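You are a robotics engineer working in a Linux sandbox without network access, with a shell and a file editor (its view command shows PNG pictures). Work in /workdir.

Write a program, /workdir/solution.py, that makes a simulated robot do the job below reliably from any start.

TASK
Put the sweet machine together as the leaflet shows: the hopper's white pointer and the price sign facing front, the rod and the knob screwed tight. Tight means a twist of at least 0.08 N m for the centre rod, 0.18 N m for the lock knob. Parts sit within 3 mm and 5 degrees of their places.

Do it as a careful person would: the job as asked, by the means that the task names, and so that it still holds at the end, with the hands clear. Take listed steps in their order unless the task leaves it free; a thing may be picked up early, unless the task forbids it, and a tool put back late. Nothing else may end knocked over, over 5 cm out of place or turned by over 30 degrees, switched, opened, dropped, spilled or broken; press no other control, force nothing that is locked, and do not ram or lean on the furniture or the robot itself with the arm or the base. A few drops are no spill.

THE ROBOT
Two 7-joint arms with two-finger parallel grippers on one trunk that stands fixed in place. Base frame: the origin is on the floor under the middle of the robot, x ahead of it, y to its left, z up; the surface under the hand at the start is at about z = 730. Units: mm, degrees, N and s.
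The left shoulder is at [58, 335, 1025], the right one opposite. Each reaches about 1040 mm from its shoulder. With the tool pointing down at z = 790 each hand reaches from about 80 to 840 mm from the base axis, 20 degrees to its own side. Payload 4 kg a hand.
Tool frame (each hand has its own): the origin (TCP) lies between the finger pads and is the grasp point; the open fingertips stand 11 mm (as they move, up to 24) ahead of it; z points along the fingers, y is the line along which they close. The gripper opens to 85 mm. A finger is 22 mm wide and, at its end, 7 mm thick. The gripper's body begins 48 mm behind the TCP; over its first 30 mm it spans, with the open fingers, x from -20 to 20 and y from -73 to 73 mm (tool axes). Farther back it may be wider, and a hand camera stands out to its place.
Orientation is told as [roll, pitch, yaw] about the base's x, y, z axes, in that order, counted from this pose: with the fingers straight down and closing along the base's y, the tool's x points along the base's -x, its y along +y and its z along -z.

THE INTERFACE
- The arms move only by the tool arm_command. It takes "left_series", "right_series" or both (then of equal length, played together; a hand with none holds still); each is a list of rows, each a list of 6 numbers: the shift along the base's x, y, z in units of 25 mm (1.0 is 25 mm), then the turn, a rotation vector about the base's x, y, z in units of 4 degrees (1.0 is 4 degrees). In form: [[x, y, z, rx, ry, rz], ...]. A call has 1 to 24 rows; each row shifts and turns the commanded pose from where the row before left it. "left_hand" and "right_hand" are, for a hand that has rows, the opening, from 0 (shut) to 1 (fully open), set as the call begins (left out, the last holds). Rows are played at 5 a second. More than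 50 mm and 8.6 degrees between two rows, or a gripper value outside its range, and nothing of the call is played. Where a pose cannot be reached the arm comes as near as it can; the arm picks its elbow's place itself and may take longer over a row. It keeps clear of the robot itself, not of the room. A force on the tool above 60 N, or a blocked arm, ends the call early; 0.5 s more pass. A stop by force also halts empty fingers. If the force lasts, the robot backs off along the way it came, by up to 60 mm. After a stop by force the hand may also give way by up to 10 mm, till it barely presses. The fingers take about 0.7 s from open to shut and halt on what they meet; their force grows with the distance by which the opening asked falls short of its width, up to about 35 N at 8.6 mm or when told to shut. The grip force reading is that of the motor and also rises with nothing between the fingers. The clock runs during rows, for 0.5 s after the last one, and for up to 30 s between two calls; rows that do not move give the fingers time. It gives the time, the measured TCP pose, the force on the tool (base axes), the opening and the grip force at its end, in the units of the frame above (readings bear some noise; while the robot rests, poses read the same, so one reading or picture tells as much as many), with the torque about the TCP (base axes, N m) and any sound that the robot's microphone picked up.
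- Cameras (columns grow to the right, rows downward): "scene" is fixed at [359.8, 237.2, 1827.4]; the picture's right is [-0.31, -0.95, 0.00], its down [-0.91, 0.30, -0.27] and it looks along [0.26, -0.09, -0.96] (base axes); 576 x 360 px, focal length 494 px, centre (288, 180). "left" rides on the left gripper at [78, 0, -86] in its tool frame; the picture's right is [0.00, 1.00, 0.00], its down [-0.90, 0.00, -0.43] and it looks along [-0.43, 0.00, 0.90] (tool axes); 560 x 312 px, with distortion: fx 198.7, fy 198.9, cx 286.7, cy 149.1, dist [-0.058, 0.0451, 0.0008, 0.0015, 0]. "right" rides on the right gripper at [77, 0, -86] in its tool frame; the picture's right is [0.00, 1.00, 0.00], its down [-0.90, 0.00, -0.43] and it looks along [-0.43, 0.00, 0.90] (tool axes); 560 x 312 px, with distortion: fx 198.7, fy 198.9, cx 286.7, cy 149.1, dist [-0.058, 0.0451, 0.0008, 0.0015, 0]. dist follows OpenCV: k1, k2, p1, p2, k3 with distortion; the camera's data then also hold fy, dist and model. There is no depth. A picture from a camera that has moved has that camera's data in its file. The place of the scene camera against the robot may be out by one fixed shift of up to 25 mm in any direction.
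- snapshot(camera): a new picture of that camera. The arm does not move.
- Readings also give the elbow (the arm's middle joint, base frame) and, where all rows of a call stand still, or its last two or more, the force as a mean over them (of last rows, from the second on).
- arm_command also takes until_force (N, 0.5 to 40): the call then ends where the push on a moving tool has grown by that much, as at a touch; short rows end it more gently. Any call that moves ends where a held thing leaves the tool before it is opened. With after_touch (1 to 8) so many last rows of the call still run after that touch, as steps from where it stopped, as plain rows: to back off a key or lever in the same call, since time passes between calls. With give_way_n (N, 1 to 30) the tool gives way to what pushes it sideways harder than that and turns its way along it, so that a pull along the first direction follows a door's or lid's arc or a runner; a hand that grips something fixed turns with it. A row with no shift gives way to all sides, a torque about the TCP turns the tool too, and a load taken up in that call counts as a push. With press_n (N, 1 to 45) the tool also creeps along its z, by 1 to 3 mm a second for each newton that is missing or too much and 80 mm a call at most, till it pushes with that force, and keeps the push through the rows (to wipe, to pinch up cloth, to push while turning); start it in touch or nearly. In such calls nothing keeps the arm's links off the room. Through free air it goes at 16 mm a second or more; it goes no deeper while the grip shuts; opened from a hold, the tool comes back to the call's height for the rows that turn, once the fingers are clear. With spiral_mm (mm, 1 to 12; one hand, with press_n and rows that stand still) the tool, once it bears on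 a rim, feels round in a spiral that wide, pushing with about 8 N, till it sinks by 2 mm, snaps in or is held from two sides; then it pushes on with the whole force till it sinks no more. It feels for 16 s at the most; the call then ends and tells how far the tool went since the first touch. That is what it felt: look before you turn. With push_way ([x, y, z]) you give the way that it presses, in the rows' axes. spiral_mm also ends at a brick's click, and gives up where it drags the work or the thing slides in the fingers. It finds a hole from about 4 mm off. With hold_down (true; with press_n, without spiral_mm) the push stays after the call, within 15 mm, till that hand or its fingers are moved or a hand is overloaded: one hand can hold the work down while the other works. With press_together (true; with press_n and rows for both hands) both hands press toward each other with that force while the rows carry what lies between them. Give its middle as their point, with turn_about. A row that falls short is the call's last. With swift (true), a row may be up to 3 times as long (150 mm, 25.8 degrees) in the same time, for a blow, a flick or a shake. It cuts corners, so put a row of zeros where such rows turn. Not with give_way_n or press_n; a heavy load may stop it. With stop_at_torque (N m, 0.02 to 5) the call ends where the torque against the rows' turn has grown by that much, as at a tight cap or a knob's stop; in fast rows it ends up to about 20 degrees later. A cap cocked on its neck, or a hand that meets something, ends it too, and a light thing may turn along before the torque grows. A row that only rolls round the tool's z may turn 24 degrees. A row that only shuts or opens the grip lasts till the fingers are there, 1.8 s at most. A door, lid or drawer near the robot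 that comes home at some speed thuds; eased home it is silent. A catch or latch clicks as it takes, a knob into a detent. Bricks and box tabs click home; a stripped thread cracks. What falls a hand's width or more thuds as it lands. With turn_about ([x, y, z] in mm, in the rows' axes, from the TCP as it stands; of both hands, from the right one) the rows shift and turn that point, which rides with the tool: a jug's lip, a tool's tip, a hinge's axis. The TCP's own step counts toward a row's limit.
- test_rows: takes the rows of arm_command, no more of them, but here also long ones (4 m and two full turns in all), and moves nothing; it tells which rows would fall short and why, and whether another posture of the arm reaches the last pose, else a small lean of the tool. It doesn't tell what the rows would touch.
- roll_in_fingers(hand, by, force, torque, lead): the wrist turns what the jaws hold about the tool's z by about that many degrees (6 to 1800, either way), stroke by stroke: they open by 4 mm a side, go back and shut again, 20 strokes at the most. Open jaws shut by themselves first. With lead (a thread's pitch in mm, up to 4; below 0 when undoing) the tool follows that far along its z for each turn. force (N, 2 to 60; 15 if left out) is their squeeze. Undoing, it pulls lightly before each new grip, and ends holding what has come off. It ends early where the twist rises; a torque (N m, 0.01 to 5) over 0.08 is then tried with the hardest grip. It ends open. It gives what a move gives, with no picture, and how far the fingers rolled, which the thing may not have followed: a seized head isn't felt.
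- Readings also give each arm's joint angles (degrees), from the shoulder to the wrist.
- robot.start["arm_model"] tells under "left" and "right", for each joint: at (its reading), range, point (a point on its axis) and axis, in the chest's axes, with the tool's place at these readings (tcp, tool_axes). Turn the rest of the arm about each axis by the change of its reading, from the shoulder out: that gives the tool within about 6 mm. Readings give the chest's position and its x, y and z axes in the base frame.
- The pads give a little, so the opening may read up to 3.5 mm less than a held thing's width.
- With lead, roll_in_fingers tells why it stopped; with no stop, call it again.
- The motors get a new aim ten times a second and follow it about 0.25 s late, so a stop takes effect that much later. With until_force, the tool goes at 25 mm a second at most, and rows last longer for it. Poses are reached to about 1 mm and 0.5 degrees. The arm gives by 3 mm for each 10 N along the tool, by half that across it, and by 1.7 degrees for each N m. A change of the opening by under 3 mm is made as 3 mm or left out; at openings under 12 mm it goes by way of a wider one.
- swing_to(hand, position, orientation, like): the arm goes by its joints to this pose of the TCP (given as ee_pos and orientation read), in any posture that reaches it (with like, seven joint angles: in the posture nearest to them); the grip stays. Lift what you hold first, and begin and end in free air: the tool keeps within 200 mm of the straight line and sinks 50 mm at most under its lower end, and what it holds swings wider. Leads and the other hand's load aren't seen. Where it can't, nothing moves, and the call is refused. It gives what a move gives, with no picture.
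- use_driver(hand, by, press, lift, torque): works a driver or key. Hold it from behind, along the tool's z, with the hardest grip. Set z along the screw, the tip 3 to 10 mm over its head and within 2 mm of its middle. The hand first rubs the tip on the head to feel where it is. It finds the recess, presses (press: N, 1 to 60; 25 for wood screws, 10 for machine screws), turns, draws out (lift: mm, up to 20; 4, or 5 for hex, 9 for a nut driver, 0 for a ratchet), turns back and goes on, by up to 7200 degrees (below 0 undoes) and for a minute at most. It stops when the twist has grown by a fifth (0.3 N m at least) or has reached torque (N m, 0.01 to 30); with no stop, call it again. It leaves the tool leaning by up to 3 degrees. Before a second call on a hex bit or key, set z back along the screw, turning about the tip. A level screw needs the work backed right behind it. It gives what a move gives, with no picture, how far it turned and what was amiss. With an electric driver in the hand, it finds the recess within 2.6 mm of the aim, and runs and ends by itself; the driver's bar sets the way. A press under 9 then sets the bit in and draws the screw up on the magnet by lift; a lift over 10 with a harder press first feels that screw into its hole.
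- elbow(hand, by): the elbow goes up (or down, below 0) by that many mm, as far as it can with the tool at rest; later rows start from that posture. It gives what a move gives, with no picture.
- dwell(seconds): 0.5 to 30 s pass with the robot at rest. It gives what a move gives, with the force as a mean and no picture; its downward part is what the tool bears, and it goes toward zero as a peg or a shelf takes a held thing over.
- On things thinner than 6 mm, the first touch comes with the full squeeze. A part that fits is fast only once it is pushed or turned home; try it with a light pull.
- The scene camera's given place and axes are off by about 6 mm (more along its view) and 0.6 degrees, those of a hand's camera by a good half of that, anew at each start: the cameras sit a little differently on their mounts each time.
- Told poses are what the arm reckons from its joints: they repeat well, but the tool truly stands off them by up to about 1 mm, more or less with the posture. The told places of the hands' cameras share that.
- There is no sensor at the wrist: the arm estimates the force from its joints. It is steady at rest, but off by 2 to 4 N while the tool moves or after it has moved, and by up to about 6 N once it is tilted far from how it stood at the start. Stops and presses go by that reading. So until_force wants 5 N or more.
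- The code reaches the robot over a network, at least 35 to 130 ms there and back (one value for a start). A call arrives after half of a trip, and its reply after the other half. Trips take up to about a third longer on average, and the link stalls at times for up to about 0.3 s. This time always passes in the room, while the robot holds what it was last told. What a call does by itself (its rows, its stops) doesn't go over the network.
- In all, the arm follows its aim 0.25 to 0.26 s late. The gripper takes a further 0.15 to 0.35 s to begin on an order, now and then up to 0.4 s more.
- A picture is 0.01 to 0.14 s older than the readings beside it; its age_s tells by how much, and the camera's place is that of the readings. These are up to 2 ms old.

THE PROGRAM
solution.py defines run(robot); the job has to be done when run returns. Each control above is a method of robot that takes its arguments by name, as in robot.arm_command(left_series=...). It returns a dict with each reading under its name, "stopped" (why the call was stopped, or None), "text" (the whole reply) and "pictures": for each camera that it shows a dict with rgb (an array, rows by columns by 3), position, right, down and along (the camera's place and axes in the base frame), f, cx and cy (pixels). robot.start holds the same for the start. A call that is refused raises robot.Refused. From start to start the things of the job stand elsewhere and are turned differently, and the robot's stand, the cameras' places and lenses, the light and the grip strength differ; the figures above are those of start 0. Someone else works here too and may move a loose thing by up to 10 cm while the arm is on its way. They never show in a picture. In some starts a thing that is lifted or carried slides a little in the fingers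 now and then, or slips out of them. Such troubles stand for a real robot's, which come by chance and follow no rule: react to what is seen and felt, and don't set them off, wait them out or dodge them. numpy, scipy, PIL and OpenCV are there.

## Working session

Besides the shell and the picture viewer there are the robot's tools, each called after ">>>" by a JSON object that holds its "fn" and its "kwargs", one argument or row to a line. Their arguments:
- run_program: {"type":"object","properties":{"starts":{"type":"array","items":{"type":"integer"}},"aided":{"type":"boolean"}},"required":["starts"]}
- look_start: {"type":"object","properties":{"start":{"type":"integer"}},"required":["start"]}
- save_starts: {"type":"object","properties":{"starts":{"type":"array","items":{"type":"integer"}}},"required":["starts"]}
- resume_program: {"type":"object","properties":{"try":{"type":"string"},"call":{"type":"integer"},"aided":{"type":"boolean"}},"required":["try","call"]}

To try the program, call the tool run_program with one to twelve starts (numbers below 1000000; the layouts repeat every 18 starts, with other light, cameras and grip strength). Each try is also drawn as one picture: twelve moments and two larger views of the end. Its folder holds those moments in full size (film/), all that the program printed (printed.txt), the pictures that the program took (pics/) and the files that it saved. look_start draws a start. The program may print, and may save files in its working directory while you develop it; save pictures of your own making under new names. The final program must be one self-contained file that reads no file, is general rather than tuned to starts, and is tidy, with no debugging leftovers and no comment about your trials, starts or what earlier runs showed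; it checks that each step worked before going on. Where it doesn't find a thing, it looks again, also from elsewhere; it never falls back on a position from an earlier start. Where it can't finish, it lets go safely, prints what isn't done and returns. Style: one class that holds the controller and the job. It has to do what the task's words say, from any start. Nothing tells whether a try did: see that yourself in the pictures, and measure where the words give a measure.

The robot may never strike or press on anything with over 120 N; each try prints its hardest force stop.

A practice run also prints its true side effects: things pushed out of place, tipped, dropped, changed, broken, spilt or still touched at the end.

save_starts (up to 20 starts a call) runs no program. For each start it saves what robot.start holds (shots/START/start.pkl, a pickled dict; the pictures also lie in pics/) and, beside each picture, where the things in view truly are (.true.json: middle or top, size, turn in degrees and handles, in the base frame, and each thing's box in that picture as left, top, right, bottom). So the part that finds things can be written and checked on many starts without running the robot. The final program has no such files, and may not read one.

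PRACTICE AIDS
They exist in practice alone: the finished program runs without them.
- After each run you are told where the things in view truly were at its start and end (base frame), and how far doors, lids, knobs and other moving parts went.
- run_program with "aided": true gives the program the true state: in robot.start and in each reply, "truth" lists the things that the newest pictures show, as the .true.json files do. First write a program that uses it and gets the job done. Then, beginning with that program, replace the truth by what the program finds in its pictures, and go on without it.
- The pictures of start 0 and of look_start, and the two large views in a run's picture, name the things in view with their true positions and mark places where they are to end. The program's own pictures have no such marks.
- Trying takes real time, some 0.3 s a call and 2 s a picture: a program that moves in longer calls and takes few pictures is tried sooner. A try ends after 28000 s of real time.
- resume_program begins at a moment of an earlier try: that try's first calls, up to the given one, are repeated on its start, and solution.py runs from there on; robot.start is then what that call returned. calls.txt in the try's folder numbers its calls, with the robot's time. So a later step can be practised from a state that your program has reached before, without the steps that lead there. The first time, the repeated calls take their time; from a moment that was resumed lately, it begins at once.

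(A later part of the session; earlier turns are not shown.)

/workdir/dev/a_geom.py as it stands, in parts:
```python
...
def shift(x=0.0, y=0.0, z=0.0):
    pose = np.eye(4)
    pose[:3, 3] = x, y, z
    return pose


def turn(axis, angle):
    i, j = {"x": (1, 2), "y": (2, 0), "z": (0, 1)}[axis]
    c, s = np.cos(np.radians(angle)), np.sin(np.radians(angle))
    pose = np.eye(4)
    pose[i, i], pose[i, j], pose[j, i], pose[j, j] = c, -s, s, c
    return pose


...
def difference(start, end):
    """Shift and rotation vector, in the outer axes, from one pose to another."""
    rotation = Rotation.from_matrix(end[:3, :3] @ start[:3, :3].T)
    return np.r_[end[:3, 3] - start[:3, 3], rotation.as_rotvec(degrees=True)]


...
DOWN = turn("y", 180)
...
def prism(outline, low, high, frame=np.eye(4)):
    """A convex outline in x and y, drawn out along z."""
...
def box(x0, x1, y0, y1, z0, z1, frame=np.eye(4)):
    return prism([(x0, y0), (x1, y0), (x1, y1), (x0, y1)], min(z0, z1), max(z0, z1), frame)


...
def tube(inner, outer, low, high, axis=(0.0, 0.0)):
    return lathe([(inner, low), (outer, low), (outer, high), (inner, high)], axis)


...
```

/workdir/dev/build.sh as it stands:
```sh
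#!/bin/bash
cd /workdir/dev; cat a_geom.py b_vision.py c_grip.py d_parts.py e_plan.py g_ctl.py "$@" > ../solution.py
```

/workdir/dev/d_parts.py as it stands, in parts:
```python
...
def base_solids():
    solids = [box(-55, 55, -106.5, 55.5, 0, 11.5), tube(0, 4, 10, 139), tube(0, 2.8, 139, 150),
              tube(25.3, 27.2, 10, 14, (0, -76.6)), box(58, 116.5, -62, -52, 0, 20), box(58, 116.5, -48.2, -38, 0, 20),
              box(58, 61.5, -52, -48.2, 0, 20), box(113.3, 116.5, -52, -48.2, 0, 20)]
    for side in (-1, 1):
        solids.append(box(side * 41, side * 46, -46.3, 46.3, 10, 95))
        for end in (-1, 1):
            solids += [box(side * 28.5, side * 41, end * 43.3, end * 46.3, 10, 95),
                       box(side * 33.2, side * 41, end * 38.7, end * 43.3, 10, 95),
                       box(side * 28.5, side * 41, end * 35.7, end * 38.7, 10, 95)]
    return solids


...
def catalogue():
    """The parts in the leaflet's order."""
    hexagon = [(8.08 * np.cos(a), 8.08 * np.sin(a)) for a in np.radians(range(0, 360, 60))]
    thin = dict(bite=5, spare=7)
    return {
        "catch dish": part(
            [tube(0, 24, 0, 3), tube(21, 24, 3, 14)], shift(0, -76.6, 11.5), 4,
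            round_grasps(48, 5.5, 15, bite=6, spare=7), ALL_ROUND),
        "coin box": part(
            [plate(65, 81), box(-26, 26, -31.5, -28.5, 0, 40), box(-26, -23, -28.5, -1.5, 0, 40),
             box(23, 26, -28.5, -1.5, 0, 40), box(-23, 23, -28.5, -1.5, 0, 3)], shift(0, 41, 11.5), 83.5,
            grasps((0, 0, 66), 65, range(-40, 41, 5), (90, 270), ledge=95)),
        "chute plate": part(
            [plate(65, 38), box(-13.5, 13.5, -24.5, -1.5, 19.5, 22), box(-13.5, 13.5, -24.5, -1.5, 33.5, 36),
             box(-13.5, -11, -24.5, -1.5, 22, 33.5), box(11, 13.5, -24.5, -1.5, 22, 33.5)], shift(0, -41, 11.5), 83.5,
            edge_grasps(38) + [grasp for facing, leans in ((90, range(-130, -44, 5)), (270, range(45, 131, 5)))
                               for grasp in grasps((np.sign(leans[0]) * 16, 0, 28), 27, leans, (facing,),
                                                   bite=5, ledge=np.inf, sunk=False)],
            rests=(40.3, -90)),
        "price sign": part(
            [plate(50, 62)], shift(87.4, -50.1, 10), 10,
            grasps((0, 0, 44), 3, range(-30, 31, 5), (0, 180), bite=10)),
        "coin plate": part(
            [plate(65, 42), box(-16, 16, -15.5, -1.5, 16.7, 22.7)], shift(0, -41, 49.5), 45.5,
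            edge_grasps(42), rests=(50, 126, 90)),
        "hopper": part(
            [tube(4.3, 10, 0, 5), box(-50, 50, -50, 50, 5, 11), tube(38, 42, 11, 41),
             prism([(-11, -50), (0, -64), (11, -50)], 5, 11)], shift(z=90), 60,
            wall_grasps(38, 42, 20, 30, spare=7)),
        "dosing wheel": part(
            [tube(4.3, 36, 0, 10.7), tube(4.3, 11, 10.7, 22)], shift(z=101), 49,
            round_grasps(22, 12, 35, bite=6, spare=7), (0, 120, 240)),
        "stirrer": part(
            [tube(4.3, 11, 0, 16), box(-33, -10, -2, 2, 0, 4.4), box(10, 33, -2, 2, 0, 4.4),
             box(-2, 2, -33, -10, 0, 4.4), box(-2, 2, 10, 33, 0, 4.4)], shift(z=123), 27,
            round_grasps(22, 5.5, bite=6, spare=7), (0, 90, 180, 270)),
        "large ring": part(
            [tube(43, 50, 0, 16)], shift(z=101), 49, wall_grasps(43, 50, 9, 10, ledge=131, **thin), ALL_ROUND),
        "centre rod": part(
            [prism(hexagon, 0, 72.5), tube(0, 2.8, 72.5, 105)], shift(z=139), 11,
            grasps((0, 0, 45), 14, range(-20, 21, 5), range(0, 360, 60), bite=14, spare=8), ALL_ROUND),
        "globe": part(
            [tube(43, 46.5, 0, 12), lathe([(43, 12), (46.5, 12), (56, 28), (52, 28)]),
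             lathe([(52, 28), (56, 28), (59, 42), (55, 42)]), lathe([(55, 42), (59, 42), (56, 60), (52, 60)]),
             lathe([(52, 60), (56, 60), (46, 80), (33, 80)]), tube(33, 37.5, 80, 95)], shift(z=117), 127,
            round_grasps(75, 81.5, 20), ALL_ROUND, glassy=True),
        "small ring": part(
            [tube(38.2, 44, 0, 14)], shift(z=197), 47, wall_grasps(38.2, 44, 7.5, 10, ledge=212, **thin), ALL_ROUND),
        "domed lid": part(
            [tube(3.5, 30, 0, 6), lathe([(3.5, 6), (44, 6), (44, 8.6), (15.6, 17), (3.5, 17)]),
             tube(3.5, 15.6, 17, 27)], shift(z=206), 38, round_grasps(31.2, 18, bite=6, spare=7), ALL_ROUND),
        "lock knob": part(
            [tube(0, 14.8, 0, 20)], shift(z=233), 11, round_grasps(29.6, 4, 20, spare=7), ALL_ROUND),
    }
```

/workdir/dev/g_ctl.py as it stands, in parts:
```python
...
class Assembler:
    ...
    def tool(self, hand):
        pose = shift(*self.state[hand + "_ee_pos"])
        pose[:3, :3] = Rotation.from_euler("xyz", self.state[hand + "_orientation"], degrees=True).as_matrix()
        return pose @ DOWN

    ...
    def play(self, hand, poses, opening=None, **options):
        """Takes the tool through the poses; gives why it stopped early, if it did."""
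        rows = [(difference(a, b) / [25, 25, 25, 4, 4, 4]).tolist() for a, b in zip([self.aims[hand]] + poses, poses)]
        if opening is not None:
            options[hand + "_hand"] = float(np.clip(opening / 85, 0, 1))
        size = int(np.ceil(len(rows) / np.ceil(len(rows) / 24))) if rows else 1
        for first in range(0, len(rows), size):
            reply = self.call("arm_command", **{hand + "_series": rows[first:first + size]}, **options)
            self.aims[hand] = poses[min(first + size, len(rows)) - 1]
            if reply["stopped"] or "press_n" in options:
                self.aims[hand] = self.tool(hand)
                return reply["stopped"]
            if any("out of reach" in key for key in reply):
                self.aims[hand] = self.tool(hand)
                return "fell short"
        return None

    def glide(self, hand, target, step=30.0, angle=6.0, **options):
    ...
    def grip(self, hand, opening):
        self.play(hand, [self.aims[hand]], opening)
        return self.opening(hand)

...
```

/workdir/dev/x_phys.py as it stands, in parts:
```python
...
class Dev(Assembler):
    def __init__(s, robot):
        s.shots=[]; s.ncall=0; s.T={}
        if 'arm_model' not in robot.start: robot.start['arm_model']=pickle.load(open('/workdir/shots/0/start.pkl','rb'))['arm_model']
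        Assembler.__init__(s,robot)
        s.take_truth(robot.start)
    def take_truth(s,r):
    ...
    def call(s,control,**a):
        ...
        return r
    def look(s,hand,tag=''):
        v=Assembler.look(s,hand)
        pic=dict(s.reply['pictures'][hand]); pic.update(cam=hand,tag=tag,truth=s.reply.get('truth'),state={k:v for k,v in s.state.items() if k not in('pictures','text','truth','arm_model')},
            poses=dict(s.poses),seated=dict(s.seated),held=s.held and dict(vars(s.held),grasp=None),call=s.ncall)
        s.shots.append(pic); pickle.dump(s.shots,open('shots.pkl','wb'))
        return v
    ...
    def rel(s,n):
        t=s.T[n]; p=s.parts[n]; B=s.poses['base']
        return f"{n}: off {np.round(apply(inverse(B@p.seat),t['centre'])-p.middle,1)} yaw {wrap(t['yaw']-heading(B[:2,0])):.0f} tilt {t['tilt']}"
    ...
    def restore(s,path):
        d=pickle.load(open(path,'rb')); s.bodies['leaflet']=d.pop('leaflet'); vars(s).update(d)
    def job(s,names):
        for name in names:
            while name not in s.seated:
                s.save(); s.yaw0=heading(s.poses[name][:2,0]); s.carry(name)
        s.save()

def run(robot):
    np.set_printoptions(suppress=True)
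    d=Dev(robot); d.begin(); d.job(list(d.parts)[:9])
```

```bash
cd /workdir; cut -c1-300 runs/010_start1/printed.txt | sed "s/arm_command/ac/" | grep -v "^   #" ; grep -n -E "stopped|heard|elbow|spiral|reach" runs/010_start1/printed.txt | cut -c1-330
```

```text
SAVED 31
PLAN catch dish left legs 1 drop 0 call 31
  inhand truth [356.0, -153.0, 777.0] 78.0 0 expected [ 355.5 -152.2  776.7]
  err [1.  0.5 0.7] -76.0 0 want yaw -76
  left 5.6
  stuck catch dish: off [-0.4 -0.5  5.5] yaw 15 tilt 0
  left 0.6
  before release catch dish: off [0.6 0.6 0.5] yaw 15 tilt 1
  RESULT catch dish: off [0.6 0.6 0.5] yaw 15 tilt 0 base [564.0, -105.0, 805.0] -91.0
SAVED 61
PLAN coin box right legs 1 drop 19.0 call 61
  inhand truth [431.0, -199.0, 810.0] -102.0 0 expected [ 432.8 -199.1  812.5]
  err [-1.9  0.8 -2.1] -91.0 0 want yaw -91
  left 2.6
  stuck coin box: off [ 1.8  1.  21. ] yaw 0 tilt 1
  left 0.0
  before release coin box: off [ 1.8  0.  19. ] yaw 0 tilt 0
  RESULT coin box: off [1.8 1.  0. ] yaw 0 tilt 0 base [564.0, -105.0, 805.0] -91.0
SAVED 90
PLAN chute plate right legs 1 drop 64.0 call 90
  inhand truth [343.0, -233.0, 779.0] 5.0 38 expected [ 342.9 -233.4  778.9]
  err [-0.2  0.3  0.2] -91.0 1 want yaw -91
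  left 19.8
  stuck chute plate: off [-1.8  0.4 83.5] yaw 0 tilt 1
  left -0.3
  before release chute plate: off [ 1.2  0.5 63.5] yaw 0 tilt 1
  RESULT chute plate: off [1.2 0.5 0.5] yaw 0 tilt 1 base [564.0, -105.0, 805.0] -91.0
SAVED 119
PLAN price sign right legs 1 drop 0 call 119
  inhand truth [539.0, -448.0, 808.0] -107.0 0 expected [ 538.7 -448.6  808.1]
  err [ 0.2 -0.   0.2] -91.0 0 want yaw -91
  left -1.8
  before release price sign: off [ 0.8 -0.4 -2. ] yaw 0 tilt 0
  RESULT price sign: off [ 0.8 -0.4 -2. ] yaw 0 tilt 1 base [564.0, -105.0, 805.0] -91.0
SAVED 142
PLAN coin plate right legs 2 drop 0.0 call 142
  inhand truth [403.0, -507.0, 779.0] 78.0 126 expected [ 403.7 -507.5  778.9]
  err [-0.5  2.2 -6.3] 165.0 46 want yaw 165
  staged [522.0, 255.0, 739.0] 165.0 53 want [520.  255.  739.3] 165
SAVED 167
PLAN coin plate left legs 1 drop 22.0 call 167
  inhand truth [523.0, 255.0, 778.0] 165.0 52 expected [522.8 256.  779.1]
  err [ 0.4 -0.6 -9.1] -91.0 3 want yaw -91
  left 1.2
  before release coin plate: off [ 0.1 -0.  23.5] yaw 0 tilt 3
  RESULT coin plate: off [0.1 1.  0.5] yaw 0 tilt 1 base [564.0, -105.0, 805.0] -91.0
SAVED 193
PLAN hopper left legs 1 drop 0 call 193
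  inhand truth [655.0, 264.0, 791.0] 2.0 1 expected [654.  263.9 790.3]
  err [ 1.1 -0.4  0.4] -89.0 1 want yaw -91
  left 5.3
  stuck hopper: off [0.4 1.  5.5] yaw 2 tilt 1
  left -0.8
  before release hopper: off [ 0.4 -0.   0.5] yaw 0 tilt 0
  RESULT hopper: off [ 0.4 -0.  -1.5] yaw 0 tilt 0 base [564.0, -105.0, 805.0] -91.0
SAVED 223
PLAN dosing wheel right legs 1 drop 0 call 223
  inhand truth [449.0, -310.0, 781.0] -117.0 0 expected [ 449.3 -309.4  780.7]
  err [-0.5 -0.4  0.6] -91.0 0 want yaw -91
  left 39.2
  stuck dosing wheel: off [ 0.3  2.  39. ] yaw 1 tilt 0
  left -0.1
  before release dosing wheel: off [ 0.3 -0.   0. ] yaw 1 tilt 0
  RESULT dosing wheel: off [ 0.3 -0.   0. ] yaw 1 tilt 0 base [564.0, -105.0, 805.0] -91.0
SAVED 251
PLAN stirrer right legs 1 drop 0 call 251
  inhand truth [408.0, -19.0, 778.0] -69.0 0 expected [408.4 -18.6 777.6]
  err [-0.4 -0.5 -0. ] -91.0 0 want yaw -91
  left 0.2
  before release stirrer: off [ 0.3 -0.   0. ] yaw 0 tilt 0
  RESULT stirrer: off [ 0.3 -0.   0. ] yaw 0 tilt 0 base [564.0, -105.0, 805.0] -91.0
SAVED 274
PLAN large ring right legs 1 drop 22.5 call 274
  inhand truth [403.0, 296.0, 778.0] 179.0 0 expected [402.3 295.8 777.4]
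  err [-0.   1.1  1. ] -92.0 0 want yaw -91
  left -1.2
  before release large ring: off [ 0.3 -0.  21. ] yaw -1 tilt 0
  RESULT large ring: off [0.3 1.  0. ] yaw 0 tilt 0 base [564.0, -105.0, 805.0] -91.0
SAVED 297
14:   #26 t=52.5 elbow n=0 {'hand': 'right', 'by': 200} -> [564.9, -90.2, 933.0] F[0.5, 0.2, -1.0] M[-0.08, 0.08, 0.09] o=85.3 q=[14, 40, -20, 71, 13, 70, 55]  {'right hand out of reach, approached as far as the arm can': 'row 1'}
31:   #51 t=90.2 arm_command n=4 {'until_force': 7} -> [512.7, -73.6, 773.4] F[0.1, -0.5, 1.4] M[0.01, 0.09, -0.05] o=46.4 q=[27, 59, -29, 67, 29, 59, 31] stopped in row 3 (left hand): the force on the tool changed by as much as was asked; the c 
34:   #54 t=102.5 arm_command n=2 {'press_n': 9, 'spiral_mm': 3, 'push_way': [0, 0, -1]} -> [513.9, -73.2, 768.1] F[0.2, -0.2, 0.1] M[0.13, -0.1, -0.09] o=46.4 q=[28, 59, -28, 68, 28, 58, 27] stopped in row 2 (left hand): it sank and bears again, or is held from two sides; the comm {'the left tool went since the first touch': [-
58:   #83 t=144.8 arm_command n=2 {'press_n': 9, 'spiral_mm': 3, 'push_way': [0, 0, -1]} -> [633.8, -77.3, 843.5] F[1.8, 0.6, 0.1] M[-0.01, 0.23, 0.09] o=64.7 q=[19, 56, -9, 53, 6, 73, -27] stopped in row 2 (right hand): it sank and bears again, or is held from two sides; the com {'the right tool went since the first touch': [-0
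76:   #105 t=176.6 elbow n=0 {'hand': 'right', 'by': 200} -> [551.1, -72.4, 875.6] F[0.1, 0.3, -1.0] M[-0.07, -0.03, 0.08] o=64.7 q=[22, 48, -6, 65, 0, 74, 151]  {'right hand out of reach, approached as far as the arm can': 'row 1'}
79:   #109 t=180.1 arm_command n=9 {'until_force': 7} -> [551.5, -72.5, 865.6] F[0.1, -1.6, 0.1] M[0.16, 0.08, 0.05] o=64.7 q=[21, 48, -7, 66, 0, 73, 151] stopped in row 4 (right hand): the force on the tool changed by as much as was asked; the  
82:   #112 t=187.4 arm_command n=2 {'press_n': 9, 'spiral_mm': 3, 'push_way': [0, 0, -1]} -> [551.9, -75.4, 844.0] F[0.8, -0.8, 1.3] M[0.21, 0.02, 0.05] o=64.7 q=[21, 50, -7, 67, 1, 71, 151] stopped in row 2 (right hand): it sank and bears again, or is held from two sides; the com {'the right tool went since the first touch': [0
110:   #144 t=224.9 elbow n=0 {'hand': 'right', 'by': 200} -> [466.8, -521.3, 814.5] F[-0.4, -1.0, -0.9] M[0.12, 0.04, 0.0] o=85.3 q=[-13, 64, 19, 57, -6, 99, 17]  {'right hand out of reach, approached as far as the arm can': 'row 1'}
137:   #183 t=283.6 elbow n=0 {'hand': 'left', 'by': 200} -> [549.3, -74.7, 879.7] F[-0.1, -2.5, -1.5] M[0.37, 0.08, -0.11] o=64.7 q=[32, 61, -16, 37, 8, 90, 139]  {'left hand out of reach, approached as far as the arm can': 'row 1'}
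150:   #196 t=304.7 elbow n=0 {'hand': 'left', 'by': 200} -> [613.9, 273.1, 854.5] F[1.6, 0.7, -0.2] M[-0.08, 0.36, -0.05] o=85.3 q=[20, 44, 21, 80, -11, 57, -73]  {'left hand out of reach, approached as far as the arm can': 'row 1'}
161:   #213 t=328.3 arm_command n=13 {'until_force': 7} -> [598.8, -36.1, 870.2] F[-0.4, -0.7, 0.7] M[-0.05, 0.06, -0.09] o=5.2 q=[34, 51, 0, 58, 1, 64, -19] stopped in row 12 (left hand): the force on the tool changed by as much as was asked; the  
164:   #216 t=344.4 arm_command n=2 {'press_n': 9, 'spiral_mm': 3, 'push_way': [0, 0, -1]} -> [598.6, -35.1, 863.4] F[-1.0, -0.5, -1.9] M[0.04, -0.11, 0.02] o=5.2 q=[33, 50, -1, 63, 0, 59, -17] stopped in row 2 (left hand): it sank and bears again, or is held from two sides; the comm {'the left tool went since the first touch': 
184:   #241 t=376.1 arm_command n=22 {'until_force': 7} -> [592.3, -73.0, 906.7] F[-0.3, 0.2, 0.1] M[-0.03, -0.11, 0.19] o=22.0 q=[23, 47, -10, 61, 11, 74, 55] stopped in row 8 (right hand): the force on the tool changed by as much as was asked; the  
187:   #244 t=384.8 arm_command n=2 {'press_n': 9, 'spiral_mm': 3, 'push_way': [0, 0, -1]} -> [590.3, -72.2, 867.4] F[0.1, 0.2, 1.0] M[-0.07, 0.04, 0.06] o=22.0 q=[23, 49, -9, 65, 12, 69, 53] stopped in row 2 (right hand): it sank and bears again, or is held from two sides; the com {'the right tool went since the first touch': [
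```

View /workdir/runs/010_start1/film.png

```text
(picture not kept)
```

```bash
cd /workdir; python - <<'E'
s=open('/workdir/dev/d_parts.py').read()
s=s.replace("55.5, 0, 11.5)","55.5, 0, 12)").replace("shift(0, -76.6, 11.5)","shift(0, -76.6, 12)").replace("shift(0, 41, 11.5), 83.5","shift(0, 41, 12), 83").replace("shift(0, -41, 11.5), 83.5","shift(0, -41, 12), 83").replace("shift(0, -41, 49.5), 45.5","shift(0, -41, 50), 45")
s=s.replace("shift(87.4, -50.1, 10), 10","shift(87.4, -50.1, 8), 12").replace("(50, 126, 90)","(52.5, 126, 90)")
s=s.replace('''[tube(4.3, 10, 0, 5), box(-50, 50, -50, 50, 5, 11), tube(38, 42, 11, 41),
             prism([(-11, -50), (0, -64), (11, -50)], 5, 11)], shift(z=90), 60,''','''[tube(4.3, 10, 0, 6), box(-50, 50, -50, 50, 6, 12), tube(38, 42, 12, 41),
             prism([(-11, -50), (0, -64), (11, -50)], 6, 12)], shift(z=89), 61,''')
open('/workdir/dev/d_parts.py','w').write(s)
s=open('/workdir/dev/x_phys.py').read()
s=s[:s.index("def run(robot)")]
s=s.replace("        Assembler.__init__(s,robot)\n","        if 'left_ee_pos' not in robot.start: robot.start.update(robot.dwell(seconds=0.5))\n        Assembler.__init__(s,robot)\n")
s=s.replace("    def look(s,hand,tag=''):","""    def play(s,h,poses,*a,**k):
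        r=Assembler.play(s,h,poses,*a,**k); print('        aim-meas',np.round(difference(s.tool(h),s.aims[h]),1)); return r
    def look(s,hand,tag=''):""")
open('/workdir/dev/x_phys.py','w').write(s)
E
cat > dev/x_run.py <<'E'
def screw(s,h,name):
    for k in range(3):
        r=s.call('roll_in_fingers',hand=h,by=720,force=15,torque=0.1 if name=='centre rod' else 0.2,lead=1.0); s.aims[h]=s.tool(h)
        print(r['text']); s.look(h,'screwed '+name); print(s.rel(name),s.T['base'])
        if r['stopped']: break
Dev.screw=screw
def run(robot):
    np.set_printoptions(suppress=True)
    d=Dev(robot); d.restore('/workdir/runs/010_start1/state297.pkl'); d.job(list(d.parts))
E
dev/build.sh x_phys.py x_run.py; python -c "import solution"; tail -3 runs/010_start1/calls.txt
```

```text
295 447.0 s arm_command
296 448.0 s dwell
297 448.1 s snapshot
```

>>> {"fn": "resume_program", "kwargs": {
  "try": "010_start1",
  "call": 297,
  "aided": true
}}

```text
start 1: the program ran to its end; ended at 830 s after 138 calls; force stops 0; side effects: none; picture: runs/011_start1/film.png
truly, at the start (base frame, mm): sweet machine base middle [564.0, -105.0, 805.0], turned -91.0 degrees; coin box middle [432.0, -198.0, 770.0], turned -102.0 degrees; catch dish middle [356.0, -153.0, 737.0], turned 78.0 degrees; chute plate middle [343.0, -233.0, 739.0], turned 5.0 degrees; coin plate middle [403.0, -507.0, 739.0], turned 78.0 degrees; price sign middle [538.0, -448.0, 768.0], turned -107.0 degrees; hopper middle [654.0, 263.0, 750.0], turned 0.0 degrees; dosing wheel middle [448.0, -309.0, 741.0], turned -117.0 degrees; stirrer middle [408.0, -19.0, 738.0], turned -69.0 degrees; large ring middle [403.0, 296.0, 738.0], turned 179.0 degrees; globe middle [565.0, 98.0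, 777.0], turned -139.0 degrees; small ring middle [406.0, 116.0, 737.0], turned 94.0 degrees; domed lid middle [595.0, -282.0, 743.0], turned -101.0 degrees; centre rod middle [589.0, -464.0, 789.0], turned -107.0 degrees; lock knob middle [422.0, -111.0, 740.0], turned -73.0 degrees; parts block middle [519.0, -442.0, 743.0], turned -107.0 degrees
truly, at the end (base frame, mm): sweet machine base middle [564.0, -105.0, 805.0], turned -91.0 degrees; coin box middle [617.0, -76.0, 782.0], turned -91.0 degrees; catch dish middle [514.0, -74.0, 749.0], turned -76.0 degrees; chute plate middle [538.0, -74.0, 761.0], turned -91.0 degrees; coin plate middle [543.0, -74.0, 801.0], turned -91.0 degrees; price sign middle [538.0, -162.0, 769.0], turned -91.0 degrees; hopper middle [584.0, -75.0, 839.0], turned -91.0 degrees; dosing wheel middle [591.0, -75.0, 842.0], turned -90.0 degrees; stirrer middle [591.0, -75.0, 861.0], turned -91.0 degrees; large ring middle [591.0, -75.0, 839.0], turned -91.0 degrees; globe middle [590.0, -75.0, 894.0], turned -94.0 degrees; small ring middle [589.0, -75.0, 937.0], turned -94.0 degrees; domed lid middle [591.0, -76.0, 951.0], turned -89.0 degrees; centre rod middle [590.0, -75.0, 923.0], turned -83.0 degrees; lock knob middle [524.0, -205.0, 744.0], turned -106.0 degrees; leaflet middle [834.0, -140.0, 863.0], turned -101.0 degrees
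  aim-meas [ 2.9 -3.7  4.7 -0.4  0.2 -0.4]
  err [ 1.  -0.1  3.9] -100.0 0 want yaw -91
   #425 t=799.8 arm_command n=3 {} -> [586.5, -70.7, 999.3] F[-0.9, -0.1, 5.5] M[-0.2, -0.04, 0.04] o=29.6 q=[27, 40, 4, 56, -3, 82, -24]  
        aim-meas [ 2.6 -3.9  1.6 -0.5  0.4 -0.4]
   #426 t=801.4 arm_command n=14 {'until_force': 6} -> [586.5, -70.6, 999.3] F[0.3, 0.4, 0.9] M[-0.13, -0.03, 0.05] o=29.6 q=[27, 40, 4, 56, -3, 82, -24] stopped in row 5 (right hand): the force on the tool changed by as much as was asked; the  
        aim-meas [0. 0. 0. 0. 0. 0.]
  left 12.399539754603325
  before release lock knob: off [-4.7 -2.1 12. ] yaw -9 tilt 0
   #429 t=824.7 roll_in_fingers n=0 {'hand': 'right', 'by': 720, 'force': 15, 'torque': 0.2, 'lead': 1.0} -> [589.4, -75.8, 996.3] F[-0.1, 0.2, -1.2] M[-0.36, -0.42, 0.01] o=5.5 q=[24, 40, -3, 56, 2, 82, 1] the grip shut on nothing {'heard': 'thud', 'fingers rolled': 150.0, 'strokes': 2}
t: 824.7
left_ee_pos: [419.1, 519.9, 1059.7]
left_orientation: [-0.1, 0.0, -153.1]
left_contact_force: [0.6, -2.2, -0.7]
left_mean force: [0.69, -2.14, -0.8]
left_moment: [0.36, 0.04, 0.02]
left_opening: 85.3
left_grasp_force: 0.1
left_joint angles: [-13.3, 13.6, 19.1, 88.8, -4.4, 78.4, 5.9]
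left_elbow: [157.1, 358.8, 1433.0]
right_ee_pos: [589.4, -75.8, 996.3]
right_orientation: [0.6, 0.4, -150.9]
right_contact_force: [-0.1, 0.2, -1.2]
right_mean force: [-0.62, -0.97, -1.06]
right_moment: [-0.36, -0.42, 0.01]
right_opening: 5.5
right_grasp_force: 21.4
right_joint angles: [24.4, 40.6, -3.2, 56.6, 2.6, 82.4, 1.9]
right_elbow: [311.0, -222.3, 1345.2]
chest position: [0.0, -0.1, 1025.0]
chest axes: [[1.0, 0.0, -0.0001], [0.0, 1.0, 0.0], [0.0001, 0.0, 1.0]]
heard: thud
fingers rolled: 150.0
strokes: 2
stopped: the grip shut on nothing
lock knob: off [ 131.4  -63.7 -229. ] yaw -15 tilt 90 {'name': 'sweet machine base', 'centre': [564.0, -105.0, 805.0], 'size': [172.0, 162.0, 150.0], 'yaw': -91.0, 'tilt': 0, 'foot_top_z': [730.0, 880.0]}
   #432 t=827.3 arm_command n=1 {'right_hand': 0.5129411764705882} -> [588.7, -75.4, 996.2] F[-1.5, 1.2, -1.2] M[-0.2, -0.3, 0.0] o=44.1 q=[24, 40, -3, 56, 2, 82, 1]  
        aim-meas [ 0.7 -0.4  0.1  0.   0.   0. ]
   #433 t=828.4 arm_command n=3 {} -> [588.8, -75.6, 1031.6] F[-1.1, -0.4, -1.8] M[-0.04, -0.25, 0.03] o=44.1 q=[24, 40, -3, 51, 2, 88, 2]  
        aim-meas [ 0.6 -0.2 -0.3 -0.   0.1  0. ]
  RESULT lock knob: off [ 131.4  -63.7 -229. ] yaw -15 tilt 90 base [564.0, -105.0, 805.0] -91.0
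SAVED 435
```

```bash
cd /workdir; cut -c1-420 runs/011_start1/printed.txt | sed "s/arm_command/ac/" | grep -v -E "^(left_|chest|right_(ee|or|con|mom|op|gr|jo|el|me)|t: )" | head -170
```

```text
SAVED 297
PLAN centre rod right legs 1 drop 0 call 297
   #298 t=451.8 ac n=14 {'right_hand': 1.0} -> [588.8, -464.5, 885.4] F[-0.1, -0.8, -0.3] M[0.12, -0.16, 0.17] o=84.7 q=[-18, 40, -6, 79, 4, 60, 83]  
        aim-meas [ 0.2  0.5  0.6 -0.   0.2  0.1]
   #301 t=454.3 ac n=1 {'right_hand': 0.35294117647058826} -> [588.8, -464.5, 885.7] F[0.0, -0.8, -0.3] M[0.12, -0.15, 0.17] o=29.9 q=[-18, 40, -6, 79, 4, 60, 83]  
        aim-meas [ 0.2  0.5  0.3 -0.   0.2  0.2]
   #302 t=455.2 ac n=2 {} -> [588.5, -464.9, 830.2] F[-2.1, 0.3, 0.1] M[-0.02, -0.23, 0.05] o=29.9 q=[-18, 44, -6, 82, 5, 53, 83]  
        aim-meas [0.5 0.9 0.8 0.1 0.2 0.1]
   #303 t=456.8 ac n=5 {'until_force': 10} -> [588.4, -464.9, 804.3] F[-2.5, -1.1, 0.1] M[0.21, -0.33, 0.08] o=29.9 q=[-18, 46, -6, 83, 6, 50, 82]  
        aim-meas [0.6 0.9 1.7 0.  0.1 0.2]
   #306 t=459.1 ac n=1 {'right_hand': 0.0} -> [588.6, -465.0, 805.1] F[-2.6, -1.0, 0.3] M[0.22, -0.3, 0.08] o=13.6 q=[-18, 46, -6, 83, 5, 50, 82]  
        aim-meas [ 0.4  1.   0.9 -0.   0.2  0.2]
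   #307 t=460.4 ac n=4 {} -> [589.1, -465.4, 844.9] F[-0.9, -1.0, -2.0] M[0.14, -0.17, 0.07] o=13.6 q=[-18, 43, -6, 81, 5, 55, 83]  
        aim-meas [-0.1  1.4  1.1 -0.   0.2  0.2]
  inhand truth [589.0, -464.0, 829.0] -107.0 0 expected [ 589.  -465.2  827.4]
   #310 t=465.5 ac n=16 {} -> [589.9, -75.8, 958.5] F[0.5, -0.2, -0.9] M[0.01, 0.05, 0.07] o=13.6 q=[20, 42, -12, 60, 8, 77, 58]  
        aim-meas [ 0.1  1.1  1.   0.1  0.3 -0. ]
  err [-0.1  0.8  1.7] -91.0 0 want yaw -91
   #313 t=467.6 ac n=2 {} -> [589.8, -76.6, 949.4] F[-0.2, 0.9, -0.8] M[-0.23, -0.06, 0.18] o=13.6 q=[19, 42, -12, 61, 8, 75, 57]  
        aim-meas [0.3 1.1 1.4 0.1 0.2 0.1]
   #314 t=470.3 ac n=14 {'until_force': 6} -> [590.0, -76.5, 944.5] F[0.3, 1.0, 0.7] M[-0.27, -0.01, 0.16] o=13.6 q=[19, 43, -12, 62, 8, 75, 57] stopped in row 11 (right hand): the force on the tool changed by as much as was asked; the 
        aim-meas [0. 0. 0. 0. 0. 0.]
  left 7.699741299942502
  before release centre rod: off [ 0.3 -0.   7.5] yaw 0 tilt 0
   #317 t=520.4 roll_in_fingers n=0 {'hand': 'right', 'by': 720, 'force': 15, 'torque': 0.1, 'lead': 1.0} -> [590.4, -75.9, 942.4] F[-0.7, -0.3, 0.7] M[0.0, -0.05, 0.09] o=21.5 q=[36, 43, 23, 63, -16, 75, -105]  {'fingers rolled': 720.0, 'strokes': 5}
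fingers rolled: 720.0
strokes: 5
centre rod: off [ 0.3 -0.   5.5] yaw 0 tilt 0 {'name': 'sweet machine base', 'centre': [564.0, -105.0, 805.0], 'size': [172.0, 162.0, 150.0], 'yaw': -91.0, 'tilt': 0, 'foot_top_z': [730.0, 880.0]}
   #320 t=579.3 roll_in_fingers n=0 {'hand': 'right', 'by': 720, 'force': 15, 'torque': 0.1, 'lead': 1.0} -> [590.2, -75.4, 940.8] F[-0.2, -1.1, 0.1] M[-0.08, 0.01, 0.06] o=21.5 q=[35, 42, 21, 64, -15, 74, -107]  {'fingers rolled': 720.0, 'strokes': 5}
fingers rolled: 720.0
strokes: 5
centre rod: off [ 0.3 -0.   3.5] yaw -1 tilt 0 {'name': 'sweet machine base', 'centre': [564.0, -105.0, 805.0], 'size': [172.0, 162.0, 150.0], 'yaw': -91.0, 'tilt': 0, 'foot_top_z': [730.0, 880.0]}
   #323 t=645.3 roll_in_fingers n=0 {'hand': 'right', 'by': 720, 'force': 15, 'torque': 0.1, 'lead': 1.0} -> [590.7, -76.1, 939.9] F[1.6, -0.4, -0.8] M[-0.05, 0.06, 0.02] o=22.0 q=[27, 42, 4, 63, -3, 73, -45] the twist at the wrist rose to the torque asked for {'fingers rolled': 683.0, 'strokes': 6}
fingers rolled: 683.0
strokes: 6
stopped: the twist at the wrist rose to the torque asked for
centre rod: off [ 0.3 -0.   1.5] yaw 8 tilt 0 {'name': 'sweet machine base', 'centre': [564.0, -105.0, 805.0], 'size': [172.0, 162.0, 150.0], 'yaw': -91.0, 'tilt': 0, 'foot_top_z': [730.0, 880.0]}
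   #326 t=647.6 ac n=1 {'right_hand': 0.35294117647058826} -> [590.7, -76.1, 939.8] F[1.5, -0.4, -0.7] M[-0.05, 0.05, 0.03] o=29.9 q=[27, 42, 4, 63, -3, 73, -45]  
        aim-meas [0.  0.  0.1 0.  0.  0. ]
   #327 t=648.9 ac n=3 {} -> [590.6, -76.3, 975.1] F[-0.7, -1.2, -1.7] M[0.04, -0.19, 0.02] o=29.9 q=[27, 40, 4, 59, -3, 79, -45]  
        aim-meas [ 0.1  0.2 -0.2  0.   0.1  0. ]
  RESULT centre rod: off [ 0.3 -0.   1.5] yaw 8 tilt 0 base [564.0, -105.0, 805.0] -91.0
SAVED 329
PLAN globe right legs 1 drop 0 call 329
   #330 t=653.3 ac n=13 {'right_hand': 1.0} -> [556.8, 100.0, 906.7] F[-0.7, 0.6, -0.1] M[-0.26, -0.06, 0.1] o=85.3 q=[44, 52, 5, 49, 0, 75, -60]  
        aim-meas [ 1.   0.5 -0.2 -0.1  0.  -0. ]
   #333 t=655.2 ac n=1 {'right_hand': 1.0} -> [556.9, 99.8, 906.6] F[-0.6, 0.6, -0.1] M[-0.26, -0.05, 0.1] o=85.3 q=[44, 52, 5, 49, 0, 75, -60]  
        aim-meas [ 0.9  0.7 -0.1 -0.1  0.  -0. ]
   #334 t=656.4 ac n=2 {} -> [563.0, 98.5, 851.9] F[0.2, 0.7, 0.5] M[-0.14, 0.1, 0.18] o=85.3 q=[44, 55, 5, 52, 0, 69, -60]  
        aim-meas [-0.6  0.4 -0.2 -0.1  0.   0.1]
   #335 t=657.9 ac n=5 {'until_force': 10} -> [564.3, 98.2, 826.3] F[-1.0, 0.5, 2.7] M[-0.13, -0.2, 0.16] o=85.3 q=[44, 57, 5, 54, 0, 66, -60]  
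        aim-meas [ 0.1 -0.   0.5 -0.1  0.  -0. ]
   #338 t=661.1 ac n=1 {'right_hand': 0.0} -> [564.8, 99.0, 829.7] F[0.2, 0.9, 4.2] M[-0.2, -0.03, 0.13] o=73.1 q=[44, 57, 5, 53, 0, 66, -60]  
        aim-meas [-0.4 -0.8 -2.9 -0.2  0.2 -0. ]
   #339 t=662.6 ac n=4 {} -> [563.9, 97.8, 866.9] F[-1.1, 0.6, -3.0] M[-0.18, -0.26, -0.03] o=73.1 q=[44, 55, 5, 51, 0, 71, -60]  
        aim-meas [ 0.5  0.4 -0.1  0.   0.  -0. ]
  inhand truth [565.0, 98.0, 814.0] -139.0 0 expected [564.4  97.7 816.5]
   #342 t=668.0 ac n=18 {} -> [589.1, -75.4, 1081.6] F[0.0, 0.1, -2.1] M[-0.13, -0.13, 0.07] o=72.5 q=[24, 36, -3, 49, 1, 89, 2]  
        aim-meas [ 0.4  0.4 -0.3  0.  -0.2  0.2]
  err [ 0.6  1.1 -8.4] -95.0 0 want yaw -91
   #345 t=669.9 ac n=1 {} -> [588.6, -76.5, 1083.0] F[0.1, 0.4, -2.6] M[-0.19, -0.09, 0.07] o=72.5 q=[24, 36, -3, 49, 1, 90, 2]  
        aim-meas [ 0.3  0.4 -0.3  0.  -0.2  0.2]
   #346 t=674.1 ac n=18 {'until_force': 7} -> [588.7, -76.5, 1037.9] F[-0.1, 1.0, -0.3] M[-0.28, -0.13, 0.03] o=72.5 q=[23, 36, -3, 57, 1, 81, 2]  
   #347 t=678.2 ac n=18 {'until_force': 7} -> [588.7, -76.3, 992.2] F[-0.1, 0.0, 0.9] M[-0.15, -0.16, -0.07] o=72.5 q=[23, 37, -3, 64, 1, 74, 2]  
   #348 t=682.2 ac n=17 {'until_force': 7} -> [588.0, -76.6, 952.1] F[-0.4, -2.0, 2.2] M[0.12, -0.07, 0.06] o=72.5 q=[23, 38, -3, 69, 1, 67, 2]  
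        aim-meas [ 0.9  0.5 -1.4 -0.1 -0.  -0.3]
  left -0.6
  before release globe: off [ 0.3 -0.   0.5] yaw -3 tilt 0
   #351 t=684.5 ac n=1 {'right_hand': 1.0} -> [588.0, -76.4, 950.1] F[0.0, -1.0, -0.9] M[0.02, -0.06, 0.1] o=85.3 q=[23, 38, -3, 69, 1, 67, 2]  
        aim-meas [ 0.9  0.3  0.6 -0.1 -0.  -0.3]
   #352 t=687.1 ac n=10 {} -> [588.4, -76.5, 1086.9] F[-0.9, 0.1, 0.1] M[-0.12, -0.28, 0.24] o=85.3 q=[23, 35, -3, 48, 1, 90, 2]  
        aim-meas [ 0.5  0.4  0.8 -0.1 -0.  -0.3]
  RESULT globe: off [ 0.3 -0.  -0.5] yaw -3 tilt 0 base [564.0, -105.0, 805.0] -91.0
SAVED 354
PLAN small ring right legs 1 drop 9.0 call 354
   #355 t=692.7 ac n=15 {'right_hand': 1.0} -> [443.9, 129.7, 840.7] F[-0.1, 0.5, 0.3] M[-0.2, -0.19, 0.06] o=85.3 q=[58, 50, 17, 68, -14, 63, -111]  
        aim-meas [ 0.3 -0.5  1.3 -0.   0.1  0. ]
   #358 t=695.7 ac n=1 {'right_hand': 0.2494117647058823} -> [444.0, 129.5, 841.1] F[-0.1, 0.6, 0.4] M[-0.21, -0.18, 0.06] o=21.5 q=[58, 50, 17, 68, -14, 63, -111]  
        aim-meas [ 0.2 -0.3  0.9 -0.   0.1 -0.1]
   #359 t=696.7 ac n=2 {} -> [443.9, 129.7, 786.0] F[-1.0, -1.1, -0.3] M[0.03, -0.26, 0.0] o=21.5 q=[58, 54, 16, 71, -15, 56, -110]  
        aim-meas [ 0.3 -0.5  1.  -0.   0.1 -0.1]
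   #360 t=698.2 ac n=5 {'until_force': 10} -> [444.2, 129.9, 760.5] F[-1.6, -1.4, 1.3] M[0.09, -0.32, 0.04] o=21.5 q=[58, 56, 16, 71, -16, 53, -110]  
        aim-meas [-0.  -0.7  1.5 -0.   0.1 -0.1]
   #363 t=700.5 ac n=1 {'right_hand': 0.0} -> [444.2, 129.9, 760.8] F[-1.7, -1.5, 1.2] M[0.1, -0.36, 0.04] o=7.5 q=[58, 56, 16, 71, -16, 53, -110]  
        aim-meas [-0.  -0.7  1.2 -0.1  0.2 -0.1]
   #364 t=701.9 ac n=4 {} -> [444.1, 129.2, 800.8] F[-0.3, 0.9, -1.4] M[-0.14, 0.03, 0.09] o=7.5 q=[58, 52, 16, 71, -15, 58, -110]  
        aim-meas [ 0.1 -0.   1.2 -0.1  0.2 -0.1]
  inhand truth [405.0, 117.0, 777.0] 92.0 0 expected [405.9 116.  775.6]
   #367 t=707.2 ac n=16 {} -> [486.8, 41.8, 1079.2] F[-0.8, 1.2, -1.2] M[-0.25, -0.26, 0.11] o=7.5 q=[43, 36, 5, 48, -3, 95, -38]  
   #368 t=710.9 ac n=16 {} -> [549.2, -84.1, 1014.6] F[0.9, 0.6, -0.6] M[-0.25, 0.15, 0.07] o=7.5 q=[18, 35, -16, 64, 9, 81, 70]  
        aim-meas [ 1.6 -0.4  1.4  0.  -0.   0.2]
  err [-0.4 -0.7  1.5] -94.0 0 want yaw -91
   #371 t=713.0 ac n=2 {} -> [550.1, -83.3, 1005.7] F[0.3, 1.0, -0.1] M[-0.27, 0.11, 0.07] o=7.5 q=[18, 35, -16, 65, 9, 80, 70]  
        aim-meas [ 1.1 -0.4  1.7  0.  -0.1  0.2]
   #372 t=717.0 ac n=17 {'until_force': 7} -> [550.1, -83.0, 966.3] F[-0.3, 0.4, 2.5] M[-0.01, -0.05, 0.11] o=7.5 q=[19, 37, -14, 70, 8, 73, 70]  
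        aim-meas [ 1.1 -0.7  0.1 -0.1 -0.   0.2]
  left -0.1
  before release small ring: off [-0.7 -1.   9. ] yaw -3 tilt 1
   #375 t=719.3 ac n=1 {'right_hand': 0.2494117647058823} -> [549.8, -82.9, 965.9] F[-0.6, 0.5, 2.7] M[0.03, 0.01, 0.14] o=21.5 q=[19, 37, -14, 70, 8, 73, 70]  
        aim-meas [ 1.4 -0.8  0.5 -0.1 -0.   0.2]
   #376 t=720.6 ac n=4 {} -> [550.0, -83.0, 1013.3] F[-0.7, 0.2, -1.1] M[-0.08, -0.2, 0.02] o=21.5 q=[19, 35, -14, 64, 8, 81, 71]  
        aim-meas [ 1.2 -0.7  1.1 -0.1 -0.   0.2]
  RESULT small ring: off [-0.7 -0.   3. ] yaw -3 tilt 0 base [564.0, -105.0, 805.0] -91.0
SAVED 378
PLAN domed lid right legs 1 drop 0 call 378
   #379 t=725.0 ac n=13 {'right_hand': 1.0} -> [594.4, -281.0, 849.5] F[-0.5, -0.9, -0.1] M[-0.12, -0.06, 0.05] o=84.7 q=[0, 42, -7, 83, 6, 55, 69]  
        aim-meas [ 0.6 -1.   1.6 -0.1 -0.1 -0.1]
   #382 t=727.6 ac n=1 {'right_hand': 0.531764705882353} -> [594.4, -281.0, 850.0] F[-0.4, -1.0, -0.1] M[-0.12, -0.05, 0.05] o=44.7 q=[0, 42, -7, 83, 6, 55, 69]  
        aim-meas [ 0.6 -1.   1.1 -0.2 -0.1 -0.1]
   #383 t=728.6 ac n=2 {} -> [594.3, -281.2, 794.2] F[-0.9, 0.4, 0.3] M[-0.21, -0.12, 0.08] o=44.7 q=[0, 46, -7, 85, 7, 48, 68]  
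        aim-meas [ 0.7 -0.8  1.9 -0.1 -0.1 -0.1]
   #384 t=730.2 ac n=5 {'until_force': 10} -> [594.1, -280.9, 770.0] F[-0.9, -0.4, 0.1] M[0.0, -0.09, 0.11] o=44.7 q=[0, 49, -7, 86, 7, 44, 68]  
        aim-meas [ 0.9 -1.1  1.1 -0.1 -0.1 -0.1]
   #387 t=733.0 ac n=1 {'right_hand': 0.0} -> [594.1, -280.9, 770.0] F[-1.1, -0.4, 0.1] M[-0.01, -0.12, 0.12] o=31.9 q=[0, 49, -7, 86, 7, 44, 68]  
        aim-meas [ 0.9 -1.1  1.1 -0.1  0.  -0.1]
   #388 t=734.4 ac n=4 {} -> [594.2, -281.3, 810.3] F[0.2, 0.2, -3.1] M[-0.13, -0.03, 0.03] o=31.9 q=[1, 45, -6, 85, 5, 49, 69]  
        aim-meas [ 0.8 -0.7  0.8 -0.2  0.  -0.1]
  inhand truth [594.0, -282.0, 783.0] -100.0 0 expected [ 594.  -281.2  781.7]
   #391 t=739.4 ac n=16 {} -> [589.5, -73.7, 1024.4] F[-0.1, 0.6, -2.3] M[-0.13, -0.19, 0.11] o=31.9 q=[21, 41, -11, 50, 7, 88, 59]  
        aim-meas [ 0.5 -1.   1.2  0.   0.  -0.1]
  err [-0.4 -1.6  1.3] -90.0 0 want yaw -91
   #394 t=741.5 ac n=2 {} -> [589.2, -71.6, 1016.0] F[1.0, -1.2, -1.2] M[0.14, -0.01, 0.12] o=31.9 q=[21, 41, -11, 52, 7, 87, 59]  
        aim-meas [ 1.2 -1.5  1.3 -0.  -0.1 -0.1]
   #395 t=743.3 ac n=18 {'until_force': 7} -> [589.6, -71.6, 1009.3] F[0.3, -1.0, 0.3] M[0.07, -0.11, 0.12] o=31.9 q=[21, 41, -11, 52, 7, 86, 59] stopped in row 6 (right hand): the force on the tool changed by as much as was asked; the  
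        aim-meas [0. 0. 0. 0. 0. 0.]
  left 33.0
  stuck domed lid: off [-1.7 -0.1 33.5] yaw 1 tilt 1
   #398 t=751.3 ac n=2 {'press_n': 9, 'spiral_mm': 3, 'push_way': [0, 0, -1]} -> [591.5, -75.0, 980.2] F[-0.2, 0.7, 1.1] M[-0.19, -0.12, 0.1] o=31.9 q=[20, 42, -11, 56, 7, 82, 59] stopped in row 2 (right hand): it sank and bears again, or is held from two sides; the com {'the right tool went since the first touch': [2.0, -3.3, -28.9]}
        aim-meas [0. 0. 0. 0. 0. 0.]
   #399 t=752.6 ac n=3 {'until_force': 7} -> [591.0, -74.9, 980.3] F[-0.4, 0.5, 1.1] M[-0.2, 0.02, 0.07] o=31.9 q=[20, 42, -11, 57, 7, 81, 59] stopped in row 3 (right hand): the force on the tool changed by as much as was asked; the  
        aim-meas [0. 0. 0. 0. 0. 0.]
  left 4.0
  stuck domed lid: off [1.3 1.  5.5] yaw 1 tilt 4
   #402 t=770.9 ac n=2 {'press_n': 9, 'spiral_mm': 3, 'push_way': [0, 0, -1]} -> [589.7, -72.0, 976.7] F[0.9, -3.1, 5.5] M[-0.39, -0.23, -0.03] o=31.9 q=[21, 42, -11, 57, 8, 80, 56]  {'the right tool went since the first touch': [-2.1, 2.4, -3.5]}
        aim-meas [0. 0. 0. 0. 0. 0.]
   #403 t=771.8 ac n=1 {'until_force': 7} -> [589.7, -72.2, 976.7] F[0.6, -3.5, 8.3] M[-0.41, -0.08, -0.09] o=31.9 q=[20, 42, -11, 58, 7, 80, 58]  
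        aim-meas [ 0.   0.2 -2.4 -0.2  0.   0.1]
  left 0.4
  before release domed lid: off [-0.7 -1.   1.5] yaw 1 tilt 0
   #406 t=774.7 ac n=1 {'right_hand': 0.531764705882353} -> [589.8, -72.2, 976.7] F[-0.2, 0.8, -1.4] M[-0.26, -0.18, 0.02] o=45.2 q=[20, 42, -11, 58, 7, 80, 58]  
        aim-meas [-0.1  0.2 -2.4 -0.2  0.   0.1]
   #407 t=776.8 ac n=4 {} -> [586.8, -69.1, 1017.0] F[0.4, 0.7, -1.1] M[-0.26, -0.01, 0.01] o=45.2 q=[20, 41, -12, 51, 7, 87, 59]  
        aim-meas [ 2.9 -2.9  5.3 -0.4 -0.4 -0.4]
  RESULT domed lid: off [-0.7 -0.   1.5] yaw 1 tilt 0 base [564.0, -105.0, 805.0] -91.0
SAVED 409
PLAN lock knob right legs 1 drop 0 call 409
   #410 t=783.7 ac n=17 {'right_hand': 1.0} -> [418.9, -107.4, 833.0] F[-0.3, 0.1, 1.1] M[-0.12, -0.2, 0.08] o=85.3 q=[31, 31, 0, 109, 0, 39, -13]  
        aim-meas [ 3.1 -3.6  4.8 -0.7  0.2 -0.4]
   #413 t=786.2 ac n=1 {'right_hand': 0.5129411764705882} -> [418.9, -107.4, 832.8] F[-0.3, 0.1, 1.1] M[-0.13, -0.2, 0.08] o=44.1 q=[31, 31, 0, 109, 0, 39, -13]  
        aim-meas [ 3.1 -3.6  5.  -0.7  0.2 -0.4]
   #414 t=787.2 ac n=2 {} -> [418.5, -107.3, 777.8] F[-0.6, -0.4, 0.8] M[-0.04, -0.14, -0.02] o=44.1 q=[31, 37, 0, 111, 0, 30, -13]  
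        aim-meas [ 3.5 -3.7  5.  -0.7  0.2 -0.4]
   #415 t=788.7 ac n=5 {'until_force': 10} -> [419.0, -107.3, 752.5] F[1.0, 0.5, 2.7] M[-0.18, 0.07, 0.03] o=44.1 q=[31, 41, 0, 111, 0, 26, -13]  
        aim-meas [ 3.  -3.7  5.3 -0.7  0.2 -0.4]
   #418 t=791.2 ac n=1 {'right_hand': 0.0} -> [419.0, -107.1, 754.2] F[1.7, -0.1, 3.3] M[-0.12, 0.01, -0.02] o=29.9 q=[31, 40, 0, 111, 0, 26, -13]  
        aim-meas [ 3.  -3.9  3.6 -0.6  0.3 -0.4]
   #419 t=792.8 ac n=4 {} -> [418.8, -107.4, 793.2] F[-0.1, -0.6, -1.6] M[-0.02, -0.08, -0.08] o=29.9 q=[31, 36, 0, 110, 0, 32, -13]  
        aim-meas [ 3.2 -3.6  4.6 -0.5  0.3 -0.4]
  inhand truth [420.0, -107.0, 779.0] -73.0 0 expected [ 419.  -107.2  775. ]
   #422 t=797.4 ac n=14 {} -> [587.1, -71.0, 1007.1] F[0.5, -0.2, -0.4] M[-0.02, -0.06, 0.02] o=29.6 q=[27, 40, 4, 55, -3, 84, -24]  
        aim-meas [ 2.9 -3.7  4.7 -0.4  0.2 -0.4]
  err [ 1.  -0.1  3.9] -100.0 0 want yaw -91
   #425 t=799.8 ac n=3 {} -> [586.5, -70.7, 999.3] F[-0.9, -0.1, 5.5] M[-0.2, -0.04, 0.04] o=29.6 q=[27, 40, 4, 56, -3, 82, -24]  
        aim-meas [ 2.6 -3.9  1.6 -0.5  0.4 -0.4]
   #426 t=801.4 ac n=14 {'until_force': 6} -> [586.5, -70.6, 999.3] F[0.3, 0.4, 0.9] M[-0.13, -0.03, 0.05] o=29.6 q=[27, 40, 4, 56, -3, 82, -24] stopped in row 5 (right hand): the force on the tool changed by as much as was asked; the  
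        aim-meas [0. 0. 0. 0. 0. 0.]
  left 12.399539754603325
  before release lock knob: off [-4.7 -2.1 12. ] yaw -9 tilt 0
   #429 t=824.7 roll_in_fingers n=0 {'hand': 'right', 'by': 720, 'force': 15, 'torque': 0.2, 'lead': 1.0} -> [589.4, -75.8, 996.3] F[-0.1, 0.2, -1.2] M[-0.36, -0.42, 0.01] o=5.5 q=[24, 40, -3, 56, 2, 82, 1] the grip shut on nothing {'heard': 'thud', 'fingers rolled': 150.0, 'strokes': 2}
heard: thud
```

```bash
cd /workdir; head -3 runs/011_start1/calls.txt; grep -n roll runs/011_start1/calls.txt; python - <<'E'
s=open('/workdir/dev/d_parts.py').read()
s=s.replace("shift(z=139), 11,","shift(z=140.5), 6,").replace("shift(z=197), 47","shift(z=200), 46").replace("shift(z=206), 38","shift(z=207.5), 38").replace("shift(z=117), 127","shift(z=116.7), 129").replace("shift(z=233), 11","shift(z=234.5), 11")
open('/workdir/dev/d_parts.py','w').write(s)
E
cat > dev/x_run.py <<'E'
def run(robot):
    np.set_printoptions(suppress=True)
    d=Dev(robot); d.restore('/workdir/runs/010_start1/state297.pkl'); h='right'; d.aims[h]=d.tool(h)
    def spin(a,n,**k):
        T=d.tool(h); d.aims[h]=T
        return d.play(h,[T@turn('z',a*(i+1)) for i in range(n)],**k)
    for tq in (0.05,0.08,0.12):
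        spin(-8,10,stop_at_torque=tq); spin(8,10,stop_at_torque=tq)
    print('orientation',d.state['right_orientation'])
    d.aims[h]=d.tool(h); d.glide(h,shift(*d.tool(h)[:3,3])@turn('z',robot.start['right_orientation'][2])@DOWN)
    d.grip(h,0)
    for k in range(14):
        spin(2,1); d.call('dwell',seconds=0.5); print(k,d.state['right_orientation'],d.state['right_moment'],d.state['right_opening'])
        if k%2: d.look(h); print(d.rel('centre rod'),d.T['base'])
    for k in range(14):
        spin(-3,1); d.call('dwell',seconds=0.5); print(k,d.state['right_orientation'],d.state['right_moment'],d.state['right_opening'])
        if k%3==2: d.look(h); print(d.rel('centre rod'),d.T['base'])
E
dev/build.sh x_phys.py x_run.py; python -c "import solution"
```

```text
1 3.5 s arm_command
2 6.7 s arm_command
3 10.0 s arm_command
317:317 520.4 s roll_in_fingers
320:320 579.3 s roll_in_fingers
323:323 645.3 s roll_in_fingers
429:429 824.7 s roll_in_fingers
```

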